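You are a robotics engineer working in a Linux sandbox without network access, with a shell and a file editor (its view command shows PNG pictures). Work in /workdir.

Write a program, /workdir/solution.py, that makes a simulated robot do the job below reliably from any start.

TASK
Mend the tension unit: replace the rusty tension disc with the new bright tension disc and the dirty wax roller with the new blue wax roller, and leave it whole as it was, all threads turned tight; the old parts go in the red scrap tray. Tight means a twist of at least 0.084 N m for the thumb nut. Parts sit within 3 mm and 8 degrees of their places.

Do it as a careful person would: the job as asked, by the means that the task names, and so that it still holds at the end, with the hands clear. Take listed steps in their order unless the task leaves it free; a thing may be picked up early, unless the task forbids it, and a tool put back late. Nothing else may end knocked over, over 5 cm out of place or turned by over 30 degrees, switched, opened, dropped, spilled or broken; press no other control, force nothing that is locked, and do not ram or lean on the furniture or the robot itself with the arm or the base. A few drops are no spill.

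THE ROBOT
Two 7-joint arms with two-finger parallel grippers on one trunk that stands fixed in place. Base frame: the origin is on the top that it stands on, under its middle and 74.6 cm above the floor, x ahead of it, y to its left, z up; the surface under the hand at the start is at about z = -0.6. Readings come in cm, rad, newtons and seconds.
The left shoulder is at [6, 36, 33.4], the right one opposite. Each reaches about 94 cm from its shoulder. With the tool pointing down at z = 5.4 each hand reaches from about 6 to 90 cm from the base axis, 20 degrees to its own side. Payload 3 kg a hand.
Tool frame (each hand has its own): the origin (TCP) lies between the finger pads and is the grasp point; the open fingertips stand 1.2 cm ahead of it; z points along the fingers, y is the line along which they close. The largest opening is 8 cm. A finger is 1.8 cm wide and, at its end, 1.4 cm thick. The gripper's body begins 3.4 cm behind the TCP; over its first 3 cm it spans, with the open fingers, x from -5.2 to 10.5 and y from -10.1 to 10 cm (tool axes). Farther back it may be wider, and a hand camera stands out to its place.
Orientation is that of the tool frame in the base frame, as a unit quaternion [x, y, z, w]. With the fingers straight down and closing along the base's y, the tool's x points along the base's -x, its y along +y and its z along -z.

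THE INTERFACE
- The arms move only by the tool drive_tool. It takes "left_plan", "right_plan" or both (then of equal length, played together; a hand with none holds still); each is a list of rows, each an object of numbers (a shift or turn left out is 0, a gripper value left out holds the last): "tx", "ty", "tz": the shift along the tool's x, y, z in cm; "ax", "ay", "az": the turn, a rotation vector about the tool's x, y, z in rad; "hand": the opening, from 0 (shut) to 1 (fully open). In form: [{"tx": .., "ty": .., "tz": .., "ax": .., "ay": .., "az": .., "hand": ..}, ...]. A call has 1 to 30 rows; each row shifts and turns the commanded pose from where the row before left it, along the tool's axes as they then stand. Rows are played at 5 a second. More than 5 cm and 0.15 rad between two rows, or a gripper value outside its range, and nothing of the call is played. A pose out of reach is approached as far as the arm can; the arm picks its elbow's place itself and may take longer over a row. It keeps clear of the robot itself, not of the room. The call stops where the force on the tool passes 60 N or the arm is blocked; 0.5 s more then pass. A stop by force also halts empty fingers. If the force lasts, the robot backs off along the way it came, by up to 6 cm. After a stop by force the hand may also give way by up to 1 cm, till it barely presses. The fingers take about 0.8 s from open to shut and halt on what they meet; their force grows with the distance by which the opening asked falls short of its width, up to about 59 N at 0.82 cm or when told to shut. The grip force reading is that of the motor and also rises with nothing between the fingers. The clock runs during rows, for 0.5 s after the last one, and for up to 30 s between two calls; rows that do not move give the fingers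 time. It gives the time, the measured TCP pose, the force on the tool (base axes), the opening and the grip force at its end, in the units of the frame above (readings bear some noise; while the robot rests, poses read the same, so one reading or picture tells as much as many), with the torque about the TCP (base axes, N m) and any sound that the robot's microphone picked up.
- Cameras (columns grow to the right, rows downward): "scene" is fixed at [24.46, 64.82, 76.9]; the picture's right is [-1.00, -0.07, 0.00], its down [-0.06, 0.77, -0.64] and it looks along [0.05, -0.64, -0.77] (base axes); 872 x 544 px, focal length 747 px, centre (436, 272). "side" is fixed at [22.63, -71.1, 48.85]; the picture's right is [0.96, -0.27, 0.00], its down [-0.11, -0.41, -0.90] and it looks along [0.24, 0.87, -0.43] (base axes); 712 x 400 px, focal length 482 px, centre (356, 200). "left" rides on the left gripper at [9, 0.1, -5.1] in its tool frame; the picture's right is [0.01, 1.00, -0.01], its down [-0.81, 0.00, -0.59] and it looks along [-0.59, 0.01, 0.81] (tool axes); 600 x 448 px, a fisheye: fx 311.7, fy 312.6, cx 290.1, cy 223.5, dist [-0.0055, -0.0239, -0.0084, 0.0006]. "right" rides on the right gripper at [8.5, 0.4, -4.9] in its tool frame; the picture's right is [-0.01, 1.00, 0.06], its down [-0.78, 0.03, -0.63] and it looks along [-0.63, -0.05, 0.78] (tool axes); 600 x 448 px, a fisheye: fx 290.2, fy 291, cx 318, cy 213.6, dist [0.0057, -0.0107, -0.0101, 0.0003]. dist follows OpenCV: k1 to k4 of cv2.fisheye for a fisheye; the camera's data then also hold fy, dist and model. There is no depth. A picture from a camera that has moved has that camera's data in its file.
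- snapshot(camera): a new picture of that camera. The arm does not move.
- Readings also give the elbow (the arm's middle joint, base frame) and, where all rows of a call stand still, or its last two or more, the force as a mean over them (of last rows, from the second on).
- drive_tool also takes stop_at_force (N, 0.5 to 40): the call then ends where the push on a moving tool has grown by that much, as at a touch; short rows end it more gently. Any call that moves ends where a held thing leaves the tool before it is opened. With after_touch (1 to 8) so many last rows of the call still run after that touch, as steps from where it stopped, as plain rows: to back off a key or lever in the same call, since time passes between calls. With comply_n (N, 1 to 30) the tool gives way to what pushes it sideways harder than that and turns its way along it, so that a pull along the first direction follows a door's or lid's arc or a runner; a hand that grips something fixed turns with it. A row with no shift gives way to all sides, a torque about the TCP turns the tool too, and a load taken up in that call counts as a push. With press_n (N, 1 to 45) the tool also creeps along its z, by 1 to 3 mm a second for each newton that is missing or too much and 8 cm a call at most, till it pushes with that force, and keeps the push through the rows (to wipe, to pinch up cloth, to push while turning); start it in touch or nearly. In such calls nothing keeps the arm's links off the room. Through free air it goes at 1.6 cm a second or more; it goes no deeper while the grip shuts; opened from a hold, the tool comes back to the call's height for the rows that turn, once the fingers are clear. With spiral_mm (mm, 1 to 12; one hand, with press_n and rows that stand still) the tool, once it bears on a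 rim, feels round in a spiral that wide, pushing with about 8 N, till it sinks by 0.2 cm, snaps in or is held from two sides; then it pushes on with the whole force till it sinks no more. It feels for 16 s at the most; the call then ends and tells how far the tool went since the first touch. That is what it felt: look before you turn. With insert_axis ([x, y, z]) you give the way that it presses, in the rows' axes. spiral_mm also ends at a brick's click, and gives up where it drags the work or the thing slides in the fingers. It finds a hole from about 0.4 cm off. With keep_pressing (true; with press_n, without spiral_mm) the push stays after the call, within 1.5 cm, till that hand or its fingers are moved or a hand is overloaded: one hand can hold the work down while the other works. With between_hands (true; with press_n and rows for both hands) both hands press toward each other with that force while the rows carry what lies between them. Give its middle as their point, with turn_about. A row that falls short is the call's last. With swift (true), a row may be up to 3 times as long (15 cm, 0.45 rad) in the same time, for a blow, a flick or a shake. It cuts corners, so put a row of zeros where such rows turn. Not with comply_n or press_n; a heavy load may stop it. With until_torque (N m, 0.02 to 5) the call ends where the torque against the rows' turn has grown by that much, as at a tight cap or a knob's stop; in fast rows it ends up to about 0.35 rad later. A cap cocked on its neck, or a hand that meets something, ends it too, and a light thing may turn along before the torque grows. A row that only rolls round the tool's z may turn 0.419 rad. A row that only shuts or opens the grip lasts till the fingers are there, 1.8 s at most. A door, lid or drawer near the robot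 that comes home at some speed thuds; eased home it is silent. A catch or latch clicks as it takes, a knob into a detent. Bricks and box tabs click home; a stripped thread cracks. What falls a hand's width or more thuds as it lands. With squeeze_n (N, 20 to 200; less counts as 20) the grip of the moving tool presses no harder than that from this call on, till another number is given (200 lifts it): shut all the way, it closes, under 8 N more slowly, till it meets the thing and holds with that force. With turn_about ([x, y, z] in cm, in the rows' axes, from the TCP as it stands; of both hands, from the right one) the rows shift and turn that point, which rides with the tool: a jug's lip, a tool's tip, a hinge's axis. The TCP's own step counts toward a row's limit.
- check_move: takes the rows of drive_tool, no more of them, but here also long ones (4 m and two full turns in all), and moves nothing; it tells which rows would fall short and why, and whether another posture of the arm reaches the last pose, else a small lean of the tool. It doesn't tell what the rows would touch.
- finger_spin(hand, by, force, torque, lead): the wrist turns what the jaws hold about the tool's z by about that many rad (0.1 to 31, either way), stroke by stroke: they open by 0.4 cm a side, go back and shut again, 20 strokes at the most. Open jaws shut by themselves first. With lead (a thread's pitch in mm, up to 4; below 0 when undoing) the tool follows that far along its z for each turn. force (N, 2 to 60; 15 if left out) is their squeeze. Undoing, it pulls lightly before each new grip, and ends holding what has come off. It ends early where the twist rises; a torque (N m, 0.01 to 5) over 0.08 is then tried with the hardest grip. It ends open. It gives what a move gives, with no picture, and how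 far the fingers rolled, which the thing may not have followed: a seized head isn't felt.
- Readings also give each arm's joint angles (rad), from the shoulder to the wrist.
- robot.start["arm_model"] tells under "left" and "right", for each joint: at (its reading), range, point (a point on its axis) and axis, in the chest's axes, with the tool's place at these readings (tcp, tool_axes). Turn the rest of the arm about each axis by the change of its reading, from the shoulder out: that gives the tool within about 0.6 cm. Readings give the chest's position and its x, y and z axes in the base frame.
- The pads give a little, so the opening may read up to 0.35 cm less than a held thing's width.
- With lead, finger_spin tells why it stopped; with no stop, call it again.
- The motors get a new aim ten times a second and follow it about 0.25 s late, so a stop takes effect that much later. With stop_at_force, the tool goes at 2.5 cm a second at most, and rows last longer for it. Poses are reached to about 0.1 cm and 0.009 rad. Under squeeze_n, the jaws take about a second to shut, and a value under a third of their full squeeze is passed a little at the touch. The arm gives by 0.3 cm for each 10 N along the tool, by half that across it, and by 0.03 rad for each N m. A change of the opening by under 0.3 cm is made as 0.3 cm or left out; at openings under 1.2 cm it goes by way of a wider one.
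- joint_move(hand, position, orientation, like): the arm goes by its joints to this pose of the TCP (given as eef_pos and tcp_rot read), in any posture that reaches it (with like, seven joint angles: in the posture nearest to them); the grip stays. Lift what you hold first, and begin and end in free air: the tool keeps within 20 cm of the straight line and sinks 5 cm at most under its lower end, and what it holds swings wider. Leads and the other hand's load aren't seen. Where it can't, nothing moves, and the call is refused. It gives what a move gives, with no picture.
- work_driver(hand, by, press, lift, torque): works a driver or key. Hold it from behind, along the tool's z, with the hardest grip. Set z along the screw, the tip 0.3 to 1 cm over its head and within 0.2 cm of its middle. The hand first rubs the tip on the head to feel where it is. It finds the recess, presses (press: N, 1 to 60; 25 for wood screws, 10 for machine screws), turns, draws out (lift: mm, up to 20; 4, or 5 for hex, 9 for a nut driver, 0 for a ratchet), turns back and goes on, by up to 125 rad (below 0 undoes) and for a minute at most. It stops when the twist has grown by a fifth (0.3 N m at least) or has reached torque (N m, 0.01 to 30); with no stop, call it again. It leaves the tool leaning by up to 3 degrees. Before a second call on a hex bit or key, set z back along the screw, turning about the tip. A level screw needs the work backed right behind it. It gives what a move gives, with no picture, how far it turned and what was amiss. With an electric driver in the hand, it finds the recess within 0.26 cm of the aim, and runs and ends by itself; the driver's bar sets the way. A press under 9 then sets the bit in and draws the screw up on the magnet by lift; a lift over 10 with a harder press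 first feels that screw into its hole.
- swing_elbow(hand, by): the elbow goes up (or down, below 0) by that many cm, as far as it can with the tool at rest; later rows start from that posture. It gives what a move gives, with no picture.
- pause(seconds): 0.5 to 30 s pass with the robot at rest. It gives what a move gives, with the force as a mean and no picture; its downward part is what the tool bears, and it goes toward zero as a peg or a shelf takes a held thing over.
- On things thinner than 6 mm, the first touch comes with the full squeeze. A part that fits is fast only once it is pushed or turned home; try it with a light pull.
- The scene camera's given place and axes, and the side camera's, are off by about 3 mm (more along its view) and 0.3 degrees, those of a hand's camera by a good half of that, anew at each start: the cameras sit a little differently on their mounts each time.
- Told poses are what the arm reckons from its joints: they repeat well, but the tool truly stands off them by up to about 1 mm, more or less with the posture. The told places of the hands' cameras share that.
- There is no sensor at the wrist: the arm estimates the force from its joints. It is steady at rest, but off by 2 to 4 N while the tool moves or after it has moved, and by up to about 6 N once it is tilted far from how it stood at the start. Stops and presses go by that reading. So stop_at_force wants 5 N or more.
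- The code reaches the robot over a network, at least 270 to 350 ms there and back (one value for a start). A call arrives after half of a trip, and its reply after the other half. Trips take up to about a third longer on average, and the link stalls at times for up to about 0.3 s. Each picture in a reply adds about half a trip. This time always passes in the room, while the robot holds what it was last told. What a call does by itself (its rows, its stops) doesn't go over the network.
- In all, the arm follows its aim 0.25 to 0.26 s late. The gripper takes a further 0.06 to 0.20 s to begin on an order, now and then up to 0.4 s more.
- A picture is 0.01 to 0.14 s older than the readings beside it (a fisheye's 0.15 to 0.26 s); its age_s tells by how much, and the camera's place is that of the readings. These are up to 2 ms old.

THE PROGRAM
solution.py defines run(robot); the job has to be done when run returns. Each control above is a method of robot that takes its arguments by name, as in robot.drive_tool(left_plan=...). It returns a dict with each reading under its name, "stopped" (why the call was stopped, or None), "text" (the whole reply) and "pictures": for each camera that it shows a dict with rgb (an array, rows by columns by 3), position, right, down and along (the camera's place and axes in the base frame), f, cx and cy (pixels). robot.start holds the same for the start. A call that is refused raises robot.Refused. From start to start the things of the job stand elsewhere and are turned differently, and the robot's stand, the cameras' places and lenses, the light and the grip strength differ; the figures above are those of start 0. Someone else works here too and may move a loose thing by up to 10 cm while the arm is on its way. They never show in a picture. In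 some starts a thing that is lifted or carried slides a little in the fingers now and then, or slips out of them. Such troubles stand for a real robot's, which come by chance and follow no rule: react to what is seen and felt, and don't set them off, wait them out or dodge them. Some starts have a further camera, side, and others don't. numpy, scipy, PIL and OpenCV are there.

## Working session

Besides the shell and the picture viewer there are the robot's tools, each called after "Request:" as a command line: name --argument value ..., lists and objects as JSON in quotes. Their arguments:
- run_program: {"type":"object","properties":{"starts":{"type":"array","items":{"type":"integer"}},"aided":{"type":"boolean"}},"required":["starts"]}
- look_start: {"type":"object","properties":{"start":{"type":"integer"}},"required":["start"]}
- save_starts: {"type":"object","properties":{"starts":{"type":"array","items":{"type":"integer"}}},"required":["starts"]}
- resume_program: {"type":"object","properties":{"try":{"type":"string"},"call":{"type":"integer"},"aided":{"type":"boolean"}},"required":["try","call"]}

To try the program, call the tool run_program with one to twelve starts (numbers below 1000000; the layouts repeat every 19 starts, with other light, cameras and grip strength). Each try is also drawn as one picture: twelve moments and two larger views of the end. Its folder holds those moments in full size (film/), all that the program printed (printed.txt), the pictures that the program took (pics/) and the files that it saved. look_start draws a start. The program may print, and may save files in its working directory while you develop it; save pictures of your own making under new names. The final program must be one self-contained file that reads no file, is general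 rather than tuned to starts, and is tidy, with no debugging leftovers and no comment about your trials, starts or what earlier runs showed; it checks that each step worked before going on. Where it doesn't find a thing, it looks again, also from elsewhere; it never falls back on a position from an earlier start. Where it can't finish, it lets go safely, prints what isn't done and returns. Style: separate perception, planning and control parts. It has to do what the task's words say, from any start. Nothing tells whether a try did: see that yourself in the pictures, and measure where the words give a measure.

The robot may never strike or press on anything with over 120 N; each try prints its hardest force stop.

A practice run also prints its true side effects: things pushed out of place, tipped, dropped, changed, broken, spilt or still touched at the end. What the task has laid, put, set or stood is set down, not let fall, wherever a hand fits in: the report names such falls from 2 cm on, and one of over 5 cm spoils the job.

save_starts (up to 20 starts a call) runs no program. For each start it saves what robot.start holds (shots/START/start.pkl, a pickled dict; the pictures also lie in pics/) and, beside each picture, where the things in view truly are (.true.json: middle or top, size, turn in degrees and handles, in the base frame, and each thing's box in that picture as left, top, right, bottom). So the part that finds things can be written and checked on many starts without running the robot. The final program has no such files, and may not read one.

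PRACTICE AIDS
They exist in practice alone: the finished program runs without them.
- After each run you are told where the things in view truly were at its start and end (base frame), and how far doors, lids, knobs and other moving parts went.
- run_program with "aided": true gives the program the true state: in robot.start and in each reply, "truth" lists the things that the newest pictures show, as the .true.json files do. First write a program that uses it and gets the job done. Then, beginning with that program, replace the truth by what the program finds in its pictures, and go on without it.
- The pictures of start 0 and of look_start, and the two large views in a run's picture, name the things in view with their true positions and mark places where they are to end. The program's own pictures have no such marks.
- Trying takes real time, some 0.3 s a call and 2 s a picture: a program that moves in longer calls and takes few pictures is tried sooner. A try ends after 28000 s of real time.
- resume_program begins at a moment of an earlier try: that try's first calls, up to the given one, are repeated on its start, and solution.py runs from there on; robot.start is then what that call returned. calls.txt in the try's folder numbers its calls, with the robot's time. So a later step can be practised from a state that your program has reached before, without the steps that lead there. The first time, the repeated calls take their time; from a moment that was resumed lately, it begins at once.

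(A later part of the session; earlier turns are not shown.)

```bash
cd /workdir && cat src/e_plan.py && ls dev runs | head -100 && cat dev/build.sh && tail -60 solution.py
```

```text
# ------------------------------------------------------------------------------------------
# Planning
# ------------------------------------------------------------------------------------------

FINGERTIP = 1.2       # from the TCP to the ends of the fingers
WRIST = 21.0          # from the TCP back to the wrist
FOREARM = ((-5, 0, -9), (-3.5, -3.5, -9), (-3.5, 3.5, -9), (0, -6, -8), (0, 6, -8), (9, -6, -5), (9, 4, -6),
           (9, 13, -4), (17, -6, 0), (17, 12, 1))    # its underside: inward, to the left and up from the wrist
LOOK_PITCH = -0.45    # at this pitch the camera looks nearly straight down
YAWS = np.arange(24) * np.pi / 12
LEANS = np.arange(-7, 8) * 0.22


@dataclass
class Stance:
    """A pose of a tool."""
    tcp: np.ndarray
    axes: np.ndarray

    @property
    def yaw(self):
        ahead = -swing(self.axes[:, 2], -UP) @ self.axes[:, 0]
        return float(np.arctan2(ahead[1], ahead[0]))

    def is_like(self, other):
        """Whether the fingers close in about the same place and along about the same line in another stance."""
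        return gap(self.tcp, other.tcp) < 1.5 and abs(self.axes[:, 1] @ other.axes[:, 1]) > np.cos(0.35)

    def shifted(self, shift):
        return Stance(self.tcp + shift, self.axes)

    def raised(self, height):
        return self.shifted(UP * height)

    def at_least(self, z):
        return self.raised(max(z - self.tcp[2], 0.0))

    def backed(self, distance):
        return self.shifted(-distance * self.axes[:, 2])

    def local(self, pose):
        return pose.moved(self.axes.T, -self.axes.T @ self.tcp)

    def world(self, pose):
        return pose.moved(self.axes, self.tcp)


@dataclass
class Limb:
    """The build of an arm, as far as planning needs it."""
    shoulder: np.ndarray
    roll_range: tuple
    camera: np.ndarray

    def polar(self, point):
        return gap(point, self.shoulder), float(np.arctan2(*(point - self.shoulder)[1::-1]))

    def roll(self, stance):
        """About where the last joint stands in a stance."""
        middle = np.mean(self.roll_range)
        return middle + wrapped(self.polar(stance.tcp)[1] - stance.yaw - middle)

    def strain(self, stance):
        """0 for an easy stance, rising toward the ends of the arm's range; infinite beyond them."""
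        roll = self.roll(stance)
        spare = min(roll - self.roll_range[0], self.roll_range[1] - roll)
        wrist = stance.backed(WRIST).tcp
        stretch, to_neighbour = gap(wrist, self.shoulder), gap(wrist, self.shoulder * [1, -1, 1])
        if spare < 0.3 or not 27 < stretch < 76 or to_neighbour < 17:
            return np.inf
        return (0.25 * abs(roll) + max(0.8 - spare, 0) + 0.1 * max(abs(stretch - 52) - 19, 0)
                + 1.5 * max(30.5 - stretch, 0) + 0.4 * max(20 - to_neighbour, 0))

    def hand_points(self, opening):
        """Points on the underside of the hand in the tool's frame, the fingertips first."""
        fingers = [(x, sign * (opening / 2 + out), z)
                   for out, z in ((0, FINGERTIP), (0.7, FINGERTIP), (1.4, FINGERTIP), (1.7, 0.3), (2.2, -0.6),
                                  (3.0, -1.6), (4.0, -2.6))
                   for x in (-0.9, 0, 0.9) for sign in (-1, 1)]
        body = [(x, y, z) for x, z in ((-3.3, -4.6), (-2.1, -3.4), (0, -3.4), (2.1, -3.4), (3.3, -4.6))
                for y in np.linspace(-10.2, 10.2, 15)]
        box = [(x, y, z) for x, z in ((-5.2, -4.2), (-4.0, -4.2), (-9.5, -11.0)) for y in (-2.2, -1.1, 0, 1.1, 2.2)]
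        camera = [self.camera + (x, y, 0.4) for x in (-2, -0.7, 0.7, 2) for y in (-2.2, -0.7, 0.7, 2.2)]
        return np.array(fingers + body + box + camera)

    def clearance(self, stances, opening, blocks):
        """For each stance, about how far hand and forearm stay from the blocks."""
        tcps, axes = np.array([s.tcp for s in stances]), np.array([s.axes for s in stances])
        hand = self.hand_points(opening)
        wrists = tcps - WRIST * axes[:, :, 2]
        inward = unit((self.shoulder - wrists) * [1, 1, 0])
        forearm = [wrists + back * inward + left * np.cross(inward, UP) + UP * up for back, left, up in FOREARM]
        points = np.concatenate([tcps[:, None] + hand @ axes.transpose(0, 2, 1), np.stack(forearm, 1)], 1)
        tips = np.append(hand[:, 2] == FINGERTIP, np.zeros(len(forearm)))    # these may rest on things
        return np.min([np.maximum(block.beside(points), (block.above(points) + 0.25 * tips) * (1 + 6 * tips)).min(1)
                       for block in blocks], 0)


def cruise_height(bench):
    """A height of the TCP at which a held part passes over the unit."""
    return bench.table - TABLE_LEVEL * bench.scale + 4.0


def path(limb, waypoints, first_roll, step=4.0, turn=0.13):
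    """Close stances through waypoints. They sweep round the shoulder and keep the wrist in its range."""
    stances = []
    rolls = [first_roll] + [limb.roll(stance) for stance in waypoints[1:]]
    for k, (start, goal) in enumerate(zip(waypoints, waypoints[1:])):
        if abs(wrapped(goal.yaw - start.yaw)) < 0.2 and gap(start.tcp, goal.tcp) < 3:
            rolls[k + 1] = rolls[k] + wrapped(rolls[k + 1] - rolls[k])
        ends = np.array([[*limb.polar(s.tcp), s.tcp[2], roll, *s.axes[:, 2]]
                         for s, roll in ((start, rolls[k]), (goal, rolls[k + 1]))])
        change = ends[1] - ends[0]
        length = np.linalg.norm([change[0], change[1] * ends[:, 0].max(), change[2]])
        angle = abs(change[1] - change[3]) + 1.2 * angle_between(start.axes[:, 2], goal.axes[:, 2])
        count = int(max(length / step, angle / turn)) + 1
        for share in np.arange(1, count + 1) / count:
            radius, bearing, z, roll, *pointing = ends[0] + share * change
            stances.append(Stance(at_height(limb.shoulder + radius * heading(bearing), z),
                                  swing(-UP, unit(np.array(pointing))) @ downward(bearing - roll)))
    return stances


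def route(limb, bench, start, first_roll, goal):
    """Waypoints from a stance to the cruising height over a goal that keep off the tall things."""
    low = cruise_height(bench)
    up, over = start.at_least(low), goal.at_least(low)
    routes = [[up, over]]
    if bench.plate is not None:
        hub = [bench.plate.middle[0] + 2, (up.tcp[1] + over.tcp[1]) / 2, max(up.tcp[2], over.tcp[2])]
        radius, bearing = limb.polar(np.array(hub))
        hub = at_height(limb.shoulder + max(radius, 32) * heading(bearing), hub[2])
        routes.append([up, Stance(hub, downward(bearing)), over])
    routes += [[up, up.at_least(z), over.at_least(z), over] for z in (low + 8, low + 16, low + 24)]
    margins = [limb.clearance(path(limb, waypoints, first_roll, 2.0), 8.0, bench.tall_blocks()).min()
               for waypoints in routes]
    return routes[int(np.argmax(np.minimum(margins, min(2.5, max(margins) - 0.2))))]


def ranked(limb, bench, options, opening, without=None, least=0.25):
    """The stances among (stance, cost) options that the arm can take and come to, the best first."""
    options = [(stance, cost + limb.strain(stance)) for stance, cost in options]
    options = [option for option in options if np.isfinite(option[1])]
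    if not options:
        return []
    stances, costs = zip(*options)
    blocks = bench.blocks(without)
    room = np.minimum(limb.clearance(stances, opening, blocks),
                      limb.clearance([stance.backed(2.5) for stance in stances], opening, blocks))
    return [stances[k] for k in np.argsort(costs - 1.2 * np.minimum(room, 2.0)) if room[k] > least]


def overlooks(limb, bench, point, z):
    """Stances at about the height z from which the camera looks straight down on a point."""
    options = []
    for yaw in YAWS:
        axes = downward(yaw, LOOK_PITCH)
        for rise in (0, 5, 10, 16):
            for ahead in (2, -3, 7):
                tcp = at_height(point - axes @ limb.camera - ahead * heading(yaw), z + rise)
                options.append((Stance(tcp, axes), 0.15 * rise + 0.1 * abs(ahead - 2)))
    return ranked(limb, bench, options, 8.0, least=1.5)


def side_looks(limb, bench, point, yaw, apart):
    """Stances from which the camera sees a point aslant, if it can be at an angle apart from a heading."""
    options = [(Stance(at_height(point - short * heading(yaw + turn), cruise_height(bench) + rise), downward(yaw + turn)),
                2 * abs(abs(wrapped(turn)) - apart) + 0.15 * rise + 0.1 * abs(short - 3))
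               for turn in YAWS for rise in (0, 5, 10) for short in (3, 0, 7)]
    return ranked(limb, bench, options, 8.0, least=1.5)


def grasp_stance(part, pose, closing, lean=0.0):
    """The grasp across the part along a closing direction, with the fingers leaning off its axis."""
    top = pose.axis if pose.axis[2] > -0.3 else -pose.axis
    closing = unit(closing - top * (closing @ top))
    pointing = turned(closing * lean) @ -top
    depth = (part.reach - part.height / 2) * pose.scale
    return Stance(pose.middle + pointing * (depth - FINGERTIP),
                  np.column_stack([np.cross(closing, pointing), closing, pointing]))


def rim_grasps(bench, part, pose):
    """Ways to take a part across its rim, with their costs."""
    leans, offsets = ([0.0], [0.0]) if bench.is_at_post(part, pose.middle) else (LEANS, (0, -0.4, 0.4))
    options = []
    for yaw in YAWS[np.abs(np.cos(YAWS) * pose.axis[0] + np.sin(YAWS) * pose.axis[1]) < 0.6]:
        for lean in leans:
            stance = grasp_stance(part, pose, heading(yaw), lean)
            options += [(stance.shifted(offset * stance.axes[:, 0]), 3 * abs(lean) + bool(lean) + 2 * bool(offset))
                        for offset in offsets if stance.axes[2, 2] < -0.65]
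    return options


def face_grasps(bench, part, pose):
    """Ways to take a loose part that lies on its side by its two faces, with their costs."""
    if abs(pose.axis[2]) > 0.3 or bench.is_at_post(part, pose.middle):
        return []
    yaw = np.arctan2(pose.axis[0], -pose.axis[1])
    return [(Stance(pose.middle, downward(yaw + turn, lean)).backed(0.9), 3 * abs(lean))
            for turn in (0, np.pi) for lean in LEANS[np.abs(LEANS) < 0.7]]


def grasps(limb, bench, part, pose, ways, slack, least):
    """Those of some ways to take a part that haven't failed and leave some least room round the hand, best first."""
    options = [(stance, cost) for stance, cost in ways(bench, part, pose)
               if not any(stance.is_like(other) for other in bench.barred)]
    return options and ranked(limb, bench, options, part.width(options[0][0].local(pose)) + slack, part, least)


def tipped(part, held, stance):
    """The stance in which a held part is tipped a little over the edge of its foot."""
    edge = stance.tcp + stance.axes @ (held.middle + [0.0, part.radius, part.height / 2])
    rotation = turned(0.25 * stance.axes[:, 0])
    return Stance(edge + rotation @ (stance.tcp - edge), rotation @ stance.axes)


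def handover_stance(limb):
    """Where a hand holds a part out to the other hand, with its fingers level."""
    return Stance(np.array([33.0, 0.0, 32.0]), swing(-UP, np.array([0, -np.sign(limb.shoulder[1]), 0])) @ downward(0.0))


def takeover_stance(part, held, giving):
    """The grasp of a held part from its free end, across the fingers that hold it."""
    pose = giving.world(replace(held, axis=held.axis * np.sign(held.axis[2])))
    return grasp_stance(part, pose, np.cross(pose.axis, UP))


def carrying(held, axes, middle):
    """The stance nearest to some tool axes that stands a held part upright with its middle at a point."""
    axis = axes @ held.axis
    axes = swing(axis, UP if axis[2] >= 0 else -UP) @ axes
    return Stance(middle - axes @ held.middle, axes)


def squared(held, axes, target):
    """As carrying, to a target pose, with the square hole turned as the target's."""
    stance = carrying(held, axes, target.middle)
    if target.side is None:
        return stance
    side = stance.axes @ held.side
    turn = wrapped(np.arctan2(np.cross(side, target.side)[2], side @ target.side), np.pi / 2)
    return carrying(held, turned(UP * turn) @ stance.axes, target.middle)


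def is_handy(part, held):
    """Whether a part sits in the fingers so that it can be put on its post."""
    upright = abs(held.axis[2]) if part.two_sided else -held.axis[2]
    if part is NUT:
        return upright > np.cos(0.09) and abs(held.middle[0]) < 0.25
    return upright > np.cos(0.3) and abs(held.middle[0]) < 0.75


def is_upside_down(part, held):
    return not part.two_sided and held.axis[2] > 0.3


def seatings(limb, bench, part, held):
    """Stances that bring a held part to its seat, the best first."""
    seat = bench.seat(part)
    options = [(squared(held, downward(yaw), seat), 0.0) for yaw in (YAWS if seat.side is None else YAWS[::6])]
    return ranked(limb, bench, options, part.width(held) + 1.0, part, least=0.0)


def lowering(part, held, axes, spot):
    """The stance with some tool axes in which a held part, or else the fingers, touch the ground at a spot."""
    pose = held.moved(axes, 0.0)
    lowest = min(pose.middle[2] - part.half_height(pose), FINGERTIP * axes[2, 2] - 0.9 * abs(axes[2, 0]))
    return Stance(spot - at_height(pose.middle, lowest), axes)


def lowerings(limb, bench, part, held, spots):
    """Stances that lay a held part on one of some (spot, cost), as level as the hand allows; the best first."""
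    level = wrapped(np.arctan2(-held.axis[0], -held.axis[2]), 2 * np.pi if held.axis[2] < 0.3 else np.pi)
    level = 0.0 if is_held_by_faces(held) else level
    pitches = {float(np.clip(level, -limit, limit)) for limit in (0.0, 0.25, 0.45, 0.6, 0.78)} | {-0.15, 0.15}
    options = [(lowering(part, held, downward(yaw, pitch), spot), cost + 12 * abs(pitch - level))
               for spot, cost in spots for yaw in YAWS for pitch in pitches]
    return ranked(limb, bench, options, part.width(held) + 1.0, part, least=0.0)


def free_spots(bench, part, limbs):
    """Roomy places on the table near the part's post that all the given arms reach, with their costs."""
    grid = level_grid(at_height(bench.post(part), bench.table), 26, 1.0).reshape(-1, 3)

    def distance(point):
        return np.linalg.norm((grid - point)[:, :2], axis=1)

    room = np.min([block.beside(grid) - (3 if block.top > bench.table + 12 else 0)
                   for block in bench.blocks(part) if block.top > bench.table + 0.1]
                  + [distance(spot) for spot in bench.shunned], 0)
    cost = 0.05 * distance(bench.post(part)) - 0.5 * np.minimum(room, 7.0)
    cost += sum(0.15 * np.maximum(30 - distance(shoulder), 0) for shoulder in bench.shoulders.values())
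    cost += sum(0.4 * np.maximum(np.abs(distance(limb.shoulder) - 50) - 16, 0) for limb in limbs)
    spots = []
    for k in np.argsort(cost):
        if room[k] > 3.5 and len(spots) < 5 and all(gap(grid[k], spot) > 4 for spot, _ in spots):
            spots.append((grid[k], cost[k]))
    return spots


def tray_spots(bench):
    """Places on the tray's floor that no other part takes up, with their costs."""
    spots = []
    for along in (-2.8, 2.8, -4.0, 4.0, -1.6, 1.6):
        for across in (0.0, -1.5, 1.5):
            spot = at_height(bench.tray.point(along, across), bench.table + TRAY_FLOOR)
            if all(gap(spot, pose.middle) > 5.0 for pose in bench.parts.values()):
                doubts = sum(gap(spot, other) < 2.5 for other in bench.shunned)
                spots.append((spot, abs(abs(along) - 2.8) + abs(across) + 3 * doubts))
    return spots


dev:
base.py
brief.sh
build.sh
cam.py
data.py
ed.py
hook.py
log.sh
mont.py
scales.pkl
show.py
show.sh
sum.py
t1.py
t_cand.py
t_cand2.py
t_col.py
t_dot.py
t_fit.py
t_hand.py
t_inhand.py
t_inhand2.py
t_map.py
t_prof.py
t_scene.py
t_sink.py
t_top.py
t_unit.py
x_elbow.py
x_flip.py
x_reach.py

runs:
002_start0
003_start0
004_start0
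005_start0
006_start0
007_start0
008_start0
009_start0
010_start0
010_start1
010_start2
010_start3
010_start4
010_start5
010_start6
010_start7
010_start8
010_start9
011_start10
011_start11
011_start12
011_start13
011_start14
011_start15
011_start16
011_start17
011_start18
012_start20
013_start21
013_start22
013_start23
013_start24
013_start25
013_start26
013_start27
013_start28
014_start21
014_start22
014_start24
014_start25
014_start26
014_start27
015_start22
016_start21
016_start22
016_start23
016_start24
016_start25
016_start27
016_start28
016_start29
017_start29
018_start29
018_start30
018_start31
018_start32
018_start33
018_start34
018_start35
018_start36
018_start37
018_start38
019_start34
020_start34
021_start29
022_start29
cd /workdir
if [ "$1" = final ]; then cat src/*.py > solution.py; else cat src/*.py dev/hook.py $1 > solution.py; fi
python -c "import solution" && wc -l solution.py
def run(robot):
    def d(rows,**k):
        r=robot.drive_tool(right_plan=rows,**k)
        print(k,rows[0],r['right_eef_pos'],r['right_wrist_force'],r['right_gripper_width'],(r['stopped'] or '')[:95],r.get('heard'))
        if r['stopped']: robot.pause(seconds=0.5)
    d([{'hand':0.5},{}]); d([{'tz':-1.3},{'tz':-1.3},{}]); d([{'hand':0.0},{},{}],squeeze_n=20)
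    d([{'tz':0.15}]*30,stop_at_force=6)
    for f,s in ((20,.15),(30,.15),(40,.12),(40,.2),(40,.3),(40,.4),(40,.5)):
        d([{'tz':s}]*min(30,int(3.2/s)),stop_at_force=f)
    d([{'tz':-1.0}]*3)
```

```bash
cd /workdir && cat src/d_scene.py; cat dev/hook.py
```

```text
@dataclass
class Block:
    """An upright thing: a box with rounded corners, whose top may rise along its first axis."""
    middle: np.ndarray
    top: float
    half: tuple = (0.0, 0.0)
    yaw: float = 0.0
    rounding: float = 0.0
    slope: float = 0.0

    def local(self, points):
        return (points[..., :2] - self.middle[:2]) @ turned(UP * self.yaw)[:2, :2]

    def point(self, first, second):
        return at_height(self.middle, self.top) + turned(UP * self.yaw) @ [first, second, 0.0]

    def beside(self, points):
        """Level distance from the block, below 0 inside it."""
        out = np.abs(self.local(points)) - self.half
        return np.linalg.norm(np.maximum(out, 0), axis=-1) + np.minimum(out.max(-1), 0) - self.rounding

    def above(self, points):
        rise = self.slope * np.minimum(self.local(points)[..., 0] - self.half[0], 0)
        return (points[..., 2] - self.top - rise) / np.hypot(1, self.slope)


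# The unit's build at its nominal size. Heights count from the top of the tension stud.
POST_SPACING = 9.67
TABLE_LEVEL, PLATE_LEVEL, PIN_LEVEL = -8.8, -5.6, -1.65
SEAT_LEVEL = {NUT: -1.16, WEIGHT: -3.68, OLD_DISC: -3.88, NEW_DISC: -3.88,
              CAP: -2.66, OLD_ROLLER: -4.56, NEW_ROLLER: -4.56}
ON_STUD = (NUT, WEIGHT, OLD_DISC, NEW_DISC)
TRAY_RIM, TRAY_FLOOR, BOARD_TOP = 2.9, 0.4, 1.2


class Bench:
    """What is known of the workplace."""

    def __init__(self, shoulders):
        self.shoulders = shoulders
        self.table, self.scale = -0.6, 1.0
        self.stud = self.pin = None
        self.plate = self.tray = self.board = self.leaflet = None
        self.parts = {}       # the poses of the parts that lie or sit somewhere
        self.last_place = {}  # where each part was before it was last looked for
        self.fitted = set()   # the parts that sit in their places on the unit
        self.shunned = []     # spots that turned out not to be free
        self.missed = []      # places where a hand on its way to a part did not see it
        self.barred = []      # grasps on the way to which the hand met something

    def set_posts(self, stud, pin):
        self.scale = gap(stud, pin) / POST_SPACING
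        self.stud, self.pin = stud, at_height(pin, stud[2] + PIN_LEVEL * self.scale)
        rise = stud[2] + TABLE_LEVEL * self.scale - self.table
        self.table += rise
        for block in filter(None, (self.tray, self.board, self.leaflet)):
            block.top += rise
        self.plate = Block((stud + pin) / 2, stud[2] + PLATE_LEVEL * self.scale,
                           (13 * self.scale, 3.6 * self.scale), np.arctan2(*(pin - stud)[1::-1]))

    def post(self, part):
        return self.stud if part in ON_STUD else self.pin

    def lying(self, part, ground):
        """The pose of a part that lies flat on a point."""
        return Pose(ground + UP * part.height * self.scale / 2, scale=self.scale)

    def seat(self, part):
        pose = self.lying(part, at_height(self.post(part), self.stud[2] + SEAT_LEVEL[part] * self.scale))
        return replace(pose, side=heading(self.plate.yaw) if part.square else None)

    def entry(self, part):
        """How high over its seat a part is when it leaves its post."""
        return self.post(part)[2] - self.stud[2] - SEAT_LEVEL[part] * self.scale

    def is_at_post(self, part, point):
        return gap(point, self.post(part)) < 2.0

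    def parts_at(self, point):
        return [part for part, pose in self.parts.items() if pose.score and gap(point, pose.middle) < 1.5]

    def has_double(self, part, point):
        """Whether something known stands at a point that could be mistaken for a part."""
        return (min(gap(point, self.stud), gap(point, self.pin)) < 2.0
                or any(abs(other.radius - part.radius) < 0.4 for other in self.parts_at(point)))

    def cover(self, part):
        """The part that lies on a loose part, or None."""
        middle = self.parts[part].middle
        return next((other for other in self.parts_at(middle) if self.parts[other].middle[2] > middle[2] + 0.2), None)

    def ground(self, point):
        """The height of what a part would lie on at a point."""
        if self.tray is not None and self.tray.beside(point) < 0:
            return self.table + TRAY_FLOOR
        for block in (self.plate, self.board):
            if block is not None and block.beside(point) < 0:
                return block.top
        return self.table

    def tall_blocks(self):
        blocks = [Block(shoulder, 40.0, rounding=8.0) for shoulder in self.shoulders.values()]
        return blocks + ([self.leaflet] if self.leaflet is not None else [])

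    def blocks(self, without=None):
        """Everything that a hand could run into."""
        blocks = self.tall_blocks() + [Block(np.zeros(3), self.table, (500.0, 500.0))]
        blocks.append(Block(np.zeros(3), 12.0, rounding=7.0))
        blocks += [block for block in (self.plate, self.board) if block is not None]
        if self.stud is not None:
            blocks += [Block(post, post[2], rounding=0.5) for post in (self.stud, self.pin)]
            blocks += [Block(self.plate.point(end * 11.5 * self.scale, 0), self.plate.top + 3.0,
                             (0.4, 1.1), self.plate.yaw) for end in (-1, 1)]
            blocks.append(replace(self.plate, top=self.table + 0.8, half=(15 * self.scale, 1.5)))
        if self.tray is not None:
            length, width = self.tray.half
            for sign in (-1, 1):
                blocks.append(replace(self.tray, middle=self.tray.point(sign * (length - 0.3), 0), half=(0.3, width)))
                blocks.append(replace(self.tray, middle=self.tray.point(0, sign * (width - 0.3)), half=(length, 0.3)))
        return blocks + [Block(pose.middle, pose.middle[2] + part.half_height(pose), rounding=part.radius * self.scale)
                         for part, pose in self.parts.items() if part is not without]

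    def in_sight(self, view, points):
        """Whether a view shows points, with no tall thing in between."""
        seen = view.sees(points)
        for block in self.tall_blocks():
            for share in np.linspace(0, 0.8, 9):
                on_ray = points + share * (view.eye - points)
                seen &= (block.beside(on_ray) > 0) | (block.above(on_ray) > 1)
        return seen


def mosaic(views, grid):
    """The tones on a level grid, each from the views that look down on it most steeply."""
    weights = np.array([view.sees(grid) * unit(view.eye - grid)[..., 2] ** 12 for view in views])
    weights /= weights.sum(0) + 1e-12
    return sum(weight[..., None] * view.tones_at(grid) for weight, view in zip(weights, views))


def patches(mask, grid, least_area):
    """The points of each large enough patch of a mask over a grid."""
    labels, _ = ndimage.label(mask)
    areas = np.bincount(labels.ravel()) * gap(grid[0, 0], grid[0, 1]) ** 2
    return [grid[labels == k] for k in range(1, len(areas)) if areas[k] > least_area]


def block_round(points):
    middle, size, degrees = cv2.minAreaRect(points[:, :2].astype(np.float32))
    yaw = np.radians(degrees) + (np.pi / 2 if size[1] > size[0] else 0)
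    return Block(at_height(middle, 0), points[0, 2], (max(size) / 2, min(size) / 2), yaw)


def work_area(z):
    return level_grid(np.array([38.0, 10.0, z]), 58, 0.25)[140:372]


def find_tray(views, bench):
    grid = work_area(bench.table + TRAY_RIM)
    for points in patches(RED.likeness(mosaic(views, grid)) > 0.5, grid, 90):
        tray = block_round(points)
        if 7 < tray.half[0] < 10.5 and 5.3 < tray.half[1] < 8:
            return tray
    return None


def find_plate(views, bench):
    grid = work_area(bench.table + PLATE_LEVEL - TABLE_LEVEL)
    mask = ndimage.binary_closing(PLATE.likeness(mosaic(views, grid)) > 0.5, np.ones((1, 28)))
    plates = [block_round(points) for points in patches(mask, grid, 100)]
    plates = [plate for plate in plates if 10 < plate.half[0] < 17 and plate.half[1] < 6.5]
    return min(plates, key=lambda plate: plate.middle[0], default=None)


def find_furniture(views, bench):
    """The spare parts' board and the standing leaflet; None for one that isn't there."""
    grid = work_area(bench.table + BOARD_TOP / 2)
    tones = mosaic(views, grid)
    mask = (np.hypot(tones[..., 0], tones[..., 1]) > 0.06) | (np.abs(tones[..., 2]) > 0.4)
    for block in [bench.plate, bench.tray] + [Block(s, 0.0, (10.0, 9.5)) for s in bench.shoulders.values()]:
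        mask &= block.beside(grid) > 1.5
    mask = ndimage.binary_fill_holes(ndimage.binary_closing(mask, iterations=2)).astype(np.uint8)
    core = cv2.morphologyEx(mask, cv2.MORPH_OPEN, cv2.getStructuringElement(cv2.MORPH_ELLIPSE, (29, 29)))
    board = leaflet = None
    for points in sorted(patches(core, grid, 80), key=len):
        block = block_round(points)
        if block.middle[0] > bench.plate.middle[0] + 14 and abs(block.middle[1] - 10) < 45:
            leaflet = leaflet_behind(points, bench.table)
        elif gap(block.middle, bench.plate.middle) < 40 and block.half[0] < 13:
            board = replace(block, top=bench.table + BOARD_TOP)
    return board, leaflet


def leaflet_behind(points, table):
    """A sheet that leans back from the long near edge of a patch."""
    hull = cv2.approxPolyDP(cv2.convexHull(points[:, :2].astype(np.float32)), 0.6, True)[:, 0]
    edges = np.roll(hull, -1, 0) - hull
    edge = edges[np.argmin(edges[:, 1])]
    yaw = np.arctan2(edge[0], -edge[1])
    back, across = (points[:, :2] @ turned(UP * yaw)[:2, :2]).T
    foot = across[back < back.min() + 4]
    middle = turned(UP * yaw) @ [back.min() + 10, (foot.min() + foot.max()) / 2, 0]
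    return Block(middle, table + 31, (10.0, np.ptp(foot) / 2), yaw, rounding=0.3, slope=1.55)


def sightings(part, view, bench, middle, reach):
    """Round patches of the part's colour near a middle: how plain each is, and where it would lie."""
    step = 0.2
    grid = level_grid(at_height(middle, bench.table + 1.2), reach, step)
    tones = view.tones_at(grid)
    likeness = part.colour.likeness(tones)
    if part.colour is SHINE:
        busy = np.minimum(np.hypot(*np.gradient(tones[..., 2])) / 0.1, 1)
        likeness = np.maximum(likeness, busy * COLOURLESS.likeness(tones))
    radii = np.linalg.norm(level_grid(np.zeros(3), part.radius + 1.6, step), axis=-1) - part.radius
    inside, around = radii < 0, (radii > 0.6) & (radii < 1.6)
    kernel = inside / inside.sum() - around / around.sum()
    response = cv2.filter2D((likeness * view.sees(grid)).astype(np.float32), -1, kernel)
    peaks = (response == ndimage.maximum_filter(response, 21)) & (response > 0.2)
    found = []
    for plainness, point in sorted(zip(response[peaks], grid[peaks]), key=lambda peak: -peak[0])[:12]:
        sight = unit(point - view.eye)
        point = view.eye + sight * (bench.ground(point) + part.height / 2 - view.eye[2]) / sight[2]
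        if sight[2] < -0.6 and bench.in_sight(view, point[None])[0] and all(gap(point, p) > 2 for _, p in found):
            found.append((float(plainness), point))
    return found[:4]


def colour_share(part, pose, view):
    """How much of what the view shows inside the part's outline has the part's colour."""
    first, second = pose.cross_axes()
    angles = np.linspace(0, 2 * np.pi, 24, endpoint=False)[:, None]
    tones = view.tones_at(pose.middle + 0.75 * part.radius * (np.cos(angles) * first + np.sin(angles) * second))
    return float((COLOURLESS if part.colour is SHINE else part.colour).likeness(tones).mean())


def refit(part, pose, views, shift=0.15, tilt=0.08):
    """A close fit, whose score also counts the colour."""
    pose = fit(part, with_square(part, pose, views[0]), views, shift, tilt)
    trust = min(1.0, np.mean([colour_share(part, pose, view) for view in views]) / 0.6)
    return replace(pose, score=pose.score * trust, evidence=pose.evidence * trust)


def at_rest(part, pose, bench):
    """The pose, exactly level if it is nearly so, and exactly on the ground if it is nearly there."""
    if np.sin(pose.tilt) < 0.07:
        pose = pose.spun(swing(pose.axis, UP * np.sign(pose.axis[2])))
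    foot = pose.middle[2] - part.half_height(pose)
    grounds = ((bench.ground(pose.middle), 0.75), (bench.table, 0.5), (bench.table + BOARD_TOP, 0.5))
    near = [z for z, doubt in grounds if abs(foot - z) < doubt and np.sin(pose.tilt) < 0.15]
    lift = (near[0] if near and not bench.is_at_post(part, pose.middle) else max(foot, bench.table)) - foot
    return replace(pose, middle=pose.middle + UP * lift)


def likely_places(part, views, bench):
    """Where views from far above may show a loose part, the likeliest place first."""
    ranked = []
    for view in views:
        for plainness, point in sightings(part, view, bench, view.eye, 34):
            pose = refit(part, Pose(point, scale=bench.scale), [view], 0.4, 0.15)
            ranked.append((plainness * pose.evidence, point))
    places = []
    for _, point in sorted(ranked, key=lambda entry: -entry[0]):
        if all(gap(point, place) > 5 for place in places):
            places.append(point)
    return places


def trial_axes(part, flat):
    if flat:
        return [UP] if part.two_sided else [UP, -UP]
    leans = (0.5, 1.05, 1.57) if part.two_sided else (0.5, 1.05, 1.57, 2.1, 2.65)
    return [turned(lean * heading(yaw)) @ UP for lean in leans for yaw in np.arange(7) * 0.9 + lean]


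def pose_at(part, views, bench, point):
    """The pose of a loose part that the first of some views shows behind a point."""
    frame = swing(UP, unit(views[0].eye - point))
    fits = []
    for flat in (True, False):
        poses = [fit(part, Pose(point, axis, scale=bench.scale), views, (0.3, 0.3, 0.7), 0.08 if flat else 0.2,
                     frame=frame) for axis in trial_axes(part, flat)]
        fits += [refit(part, pose, views) for pose in sorted(poses, key=lambda pose: -pose.merit)[:3]]
        best = max(fits, key=lambda pose: pose.merit)
        if best.score > SURE and np.sin(best.tilt) < 0.1:
            break
    return replace(best, axis=-best.axis) if part.two_sided and best.axis[2] < 0 else best


def candidates(part, view, bench, place):
    """Poses in which a view may show a loose part near a place, the likeliest first; parts seldom stand on edge."""
    points = [point for _, point in sightings(part, view, bench, place, 16)]
    if all(gap(point, place) > 1 for point in points):
        points.append(bench.lying(part, at_height(place, bench.ground(place))).middle)
    poses = [pose_at(part, [view], bench, point) for point in points]
    poses = [pose for pose in poses if pose.evidence > 0.7 * part.proof and not bench.has_double(part, pose.middle)]
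    return sorted(poses, key=lambda pose: pose.evidence * (0.4 * np.sin(pose.tilt) - 1))


def pose_on_post(part, views, bench):
    """The likeliest pose of a part anywhere along its post."""
    seat = bench.seat(part)
    poses = [refit(part, replace(seat, middle=seat.middle + UP * height), views, (0.08, 0.08, 0.2), 0.05)
             for height in np.arange(0, bench.entry(part) + 0.2, 0.5)]
    return max(poses, key=lambda pose: pose.evidence)


def pose_in_hand(part, expected, view):
    """The pose of a held part, which can only have slid or swung between the pads.

    One view tells little about distance, so a slide is taken to be along the fingers wherever that is plausible.
    """
    def settled(start, shift, swing_by):
        pose = fit(part, start, [view], (shift, 0.15, shift), (0.02, swing_by, 0.0), frame=view.axes)
        return fit(part, with_square(part, pose, view), [view], (0.12, 0.05, 0.12), (0.01, 0.06, 0.0), frame=view.axes)

    poses = [settled(expected, 0.25, 0.1)]
    if poses[0].score < 0.58 or np.linalg.norm(poses[0].middle - expected.middle) > 0.25:
        for x, z, lean in np.ndindex(3, 2, 3):
            start = replace(expected, middle=expected.middle + view.axes @ [0.6 * (x - 1), 0, 0.5 * z], side=None,
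                            axis=turned(view.axes[:, 1] * 0.35 * (lean - 1)) @ expected.axis)
            poses.append(settled(start, 0.35, 0.2))
    pose = max(poses, key=lambda pose: pose.evidence)
    sight, across = pose.middle - view.eye, view.axes[:, 0]
    drift = (pose.middle - expected.middle) @ across
    plain = replace(pose, middle=pose.middle - sight * drift / (sight @ across))
    score = fit(part, plain, [view], 0.03, (0.01, 0.03, 0.0), frame=view.axes).score
    return plain if abs(drift) < 0.35 or score > pose.score - 0.05 else pose


def pose_on_finger(part, held, view):
    """The likeliest pose of a part that was let go, if it were to cling to one of the open fingers."""
    slack = (view.opening - part.width(held)) / 2
    starts = [replace(held, middle=held.middle + [0, side * slack, 0], side=None) for side in (-1, 1)]
    poses = [fit(part, start.moved(view.axes, view.tcp), [view], 0.12, 0.05) for start in starts]
    return max(poses, key=lambda pose: pose.score)


def is_followed(part, view, bench):
    """Whether the disc under the lifted weight, or the bed disc under the lifted disc, has left its seat too."""
    colour, rise = (OLD_DISC.colour, 0.25) if part is WEIGHT else (COLOURLESS, -0.6)
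    seat = bench.seat(OLD_DISC)
    toward = np.arctan2(*(view.eye - seat.middle)[1::-1])
    near_rim = OLD_DISC.radius * seat.scale * np.array([heading(toward + turn) for turn in np.linspace(-0.6, 0.6, 13)])
    return colour.likeness(view.tones_at(seat.middle + UP * rise + near_rim)).mean() < 0.4


def top_part(part, view, bench):
    """The pose of the nut or the cap in a view from above the unit, or None."""
    z = bench.table - TABLE_LEVEL + SEAT_LEVEL[part] + part.height / 2
    grid = level_grid(at_height(bench.plate.middle, z), 12, 0.2)
    likeness = part.colour.likeness(view.tones_at(grid)) * view.sees(grid) * (bench.plate.beside(grid) < 0)
    point = grid.reshape(-1, 3)[np.argmax(ndimage.gaussian_filter(likeness, 5))]
    frame = swing(UP, unit(view.eye - point))
    pose = fit(part, Pose(point), [view], (0.4, 0.4, 0.3), size=0.04, frame=frame)
    return pose if pose.score > LIKELY and colour_share(part, pose, view) > 0.4 else None


def footprint(part, spot):
    """Points of the ground that a part would cover at a spot."""
    grid = level_grid(spot, part.radius + 0.3, 0.2)
    return grid[np.linalg.norm(grid - spot, axis=-1) < part.radius + 0.3]


def is_bare(view, points, colour):
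    seen = points[view.sees(points)]
    return len(seen) > 0.6 * len(points) and colour.likeness(view.tones_at(seen)).mean() > 0.8


def stud_pixel(view, guess):
    """Where a view shows the bright end of the stud in the black nut."""
    for _ in range(3):
        grid = level_grid(guess, 0.7, 0.02)
        light = np.exp(view.tones_at(grid)[..., 2])
        dot = largest_patch(light > (np.percentile(light, 40) + np.percentile(light, 94)) / 2)
        guess = grid[ndimage.binary_fill_holes(dot)].mean(0)
    return view.project(guess)


def calibrate_on_stud(views, nut):
    """Finds the stud's end from views all round it, and with it how the camera truly sits."""
    mount, pixels = views[0].mount, []
    for view in views:
        seen = fit(NUT, nut, [view], 0.35)
        pixels.append(stud_pixel(view, seen.middle + UP * NUT.height * seen.scale / 2))

    def misses(values):
        mount.shift, mount.turn = values[3:6], values[6:]
        errors = [(view.project(values[:3]) - pixel) / 0.6 for view, pixel in zip(views, pixels)]
        return np.concatenate(errors + [mount.shift / 0.15, mount.turn / 0.003])

    values = least_squares(misses, np.append(nut.middle, np.zeros(6)), x_scale=[1] * 6 + [0.03] * 3).x
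    return values[:3], float(np.abs(misses(values)[:-6]).max() * 0.6)




# ===== development logging (not part of the final program) =====
import pickle as _pk, traceback as _tb, functools as _ft
np.set_printoptions(precision=2, suppress=True, linewidth=250)
_LOG=[]; _T={}; _S=dict(n=0,t=0.0,depth=0); _REC=[]
_print=print
def _log(*a): _LOG.append('%3d %5.0f %s%s'%(_S['n'],_S['t'],' '*_S['depth'],' '.join(map(str,a))))
def print(*a):
    _log('PRINT',*a)
    if not str(a[0]).startswith('Trying'): _print('[%d]'%_S['n'],str(a[0])[:110])
def _f(x):
    if isinstance(x,Part): return x.name
    if isinstance(x,Pose): return 'P(%s ax%s q%.2f e%.0f)'%(x.middle,x.axis,x.score,x.evidence)
    if isinstance(x,Stance): return 'S(%s yaw%.2f z%s)'%(x.tcp,x.yaw,x.axes[:2,2])
    if isinstance(x,Arm): return x.hand
    if isinstance(x,View): return 'V%d'%x.n
    if isinstance(x,(Crew,Bench,Colour)): return ''
    if isinstance(x,(list,tuple)): return '('+','.join(_f(y) for y in x[:3])+')'
    if isinstance(x,float): return '%.2f'%x
    return str(x)
class _Spy:
    def __init__(s,r): s.r=r; s.start=r.start; s.Refused=r.Refused; s.note(r.start)
    def note(s,rep):
        for t in rep.get('truth') or []:
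            if isinstance(t,dict): _T[t['name']]=dict(t,n=_S['n'])
    def __getattr__(s,name):
        def call(**kw):
            _S['n']+=1
            rep=getattr(s.r,name)(**kw); s.note(rep); _S['t']=rep.get('time_s',_S['t'])
            h=_S['h']=kw.get('hand') or ('left' if 'left_plan' in kw else 'right' if 'right_plan' in kw else _S.get('h','right'))
            if name=='check_move':
                if 'fall short' in rep['text']: _log('. check',rep['text'][:170].replace('\n',' '))
            elif name not in('snapshot','pause') or rep.get('heard'):
                _log('.',name,h[0],{k:(len(v) if 'plan' in k else v) for k,v in kw.items() if k not in('hand','insert_axis')},rep[h+'_eef_pos'],'F',rep[h+'_wrist_force'],'Tz',rep[h+'_ft_torque'][2],'w',rep[h+'_gripper_width'],'q7',rep[h+'_joint angles'][6] if not globals().get('_JOINTS') else np.round(rep[h+'_joint angles'],1),(rep['stopped'] or '').replace('the force on the tool changed by as much as was asked','touch').split(';')[0].replace('stopped in ','').replace(' (right hand)','').replace(' (left hand)',''),{k:v for k,v in rep.items() if not k.startswith(('left','right','chest','text','truth','pictures','stop','time'))} or '')
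            return rep
        return call
def _truth(part):
    t=_T.get(part.name); return 'TRUE %s t%s y%s @%d'%(t['centre'],t['tilt'],t['yaw'],t['n']) if t else ''
def _wrap(owner,name,enter=True):
    fn=getattr(owner,name) if not isinstance(owner,dict) else owner[name]
    @_ft.wraps(fn)
    def w(*a,**k):
        part=next((x for x in a if isinstance(x,Part)),None) or next((x.part for x in a if isinstance(x,Arm)),None)
        if enter: _log('>',name,*[_f(x) for x in a if isinstance(x,(Part,Arm,Stance,np.ndarray))])
        _S['depth']+=enter
        try: r=fn(*a,**k)
        finally: _S['depth']-=enter
        if name=='pose_in_hand':
            st=Stance(a[2].tcp,a[2].axes); t=_T.get(part.name)
            _log('= in_hand',part.name,'was',st.local(a[1]).middle,'now',_f(st.local(r)),'TRUE %s t%s'%(st.local(Pose(np.array(t['centre']))).middle,t['tilt']) if t and t['n']==_S['n'] else '')
        elif r is not None: _log('=',name,part.name if part and not enter else '',_f(r),_truth(part) if part else '')
        return r
    if isinstance(owner,dict): owner[name]=w
    else: setattr(owner,name,w)
for _c in (Finder,Handler,Job):
    for _n in [n for n,v in vars(_c).items() if callable(v) and not n.startswith('_') and n not in('run','attempt','places_to_try','see_hold','fetch','locate','draw_off','let_go','pick','views_round','set_down')]: _wrap(_c,_n)
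for _n in ('pose_in_hand','pose_at','calibrate_on_stud','top_part','likely_places','pose_on_post','pose_on_finger','is_followed'):
    if _n in globals(): _wrap(globals(),_n,False)
_look=Arm.look
def _look2(s):
    v=_look(s); v.n=_S['n']; m=s.mount
    _REC.append(dict(n=v.n,hand=s.hand,opening=v.opening,loaded=v.loaded,part=s.part and s.part.name,truth={k:t for k,t in _T.items() if t['n']==v.n})); return v
Arm.look=_look2
def run(robot):
    job=None
    try:
        job=Job(_Spy(robot)); (globals().get('_experiment') or Job.run)(job)
    except Exception:
        _log(_tb.format_exc()); _print(_tb.format_exc()[-700:])
    finally:
        open('log.txt','w').write('\n'.join(_LOG)+'\n')
        if job:
            b=job.bench; d=lambda o:None if o is None else vars(o)
            _pk.dump(dict(rec=_REC,parts={k.name:vars(v) for k,v in b.parts.items()},mounts={a.hand:vars(a.mount) for a in job.arms},limbs={a.hand:vars(a.limb) for a in job.arms},bench={k:(d(v) if isinstance(v,Block) else v) for k,v in vars(b).items() if k not in('parts','fitted','last_place','barred')}),open('state.pkl','wb'))
```

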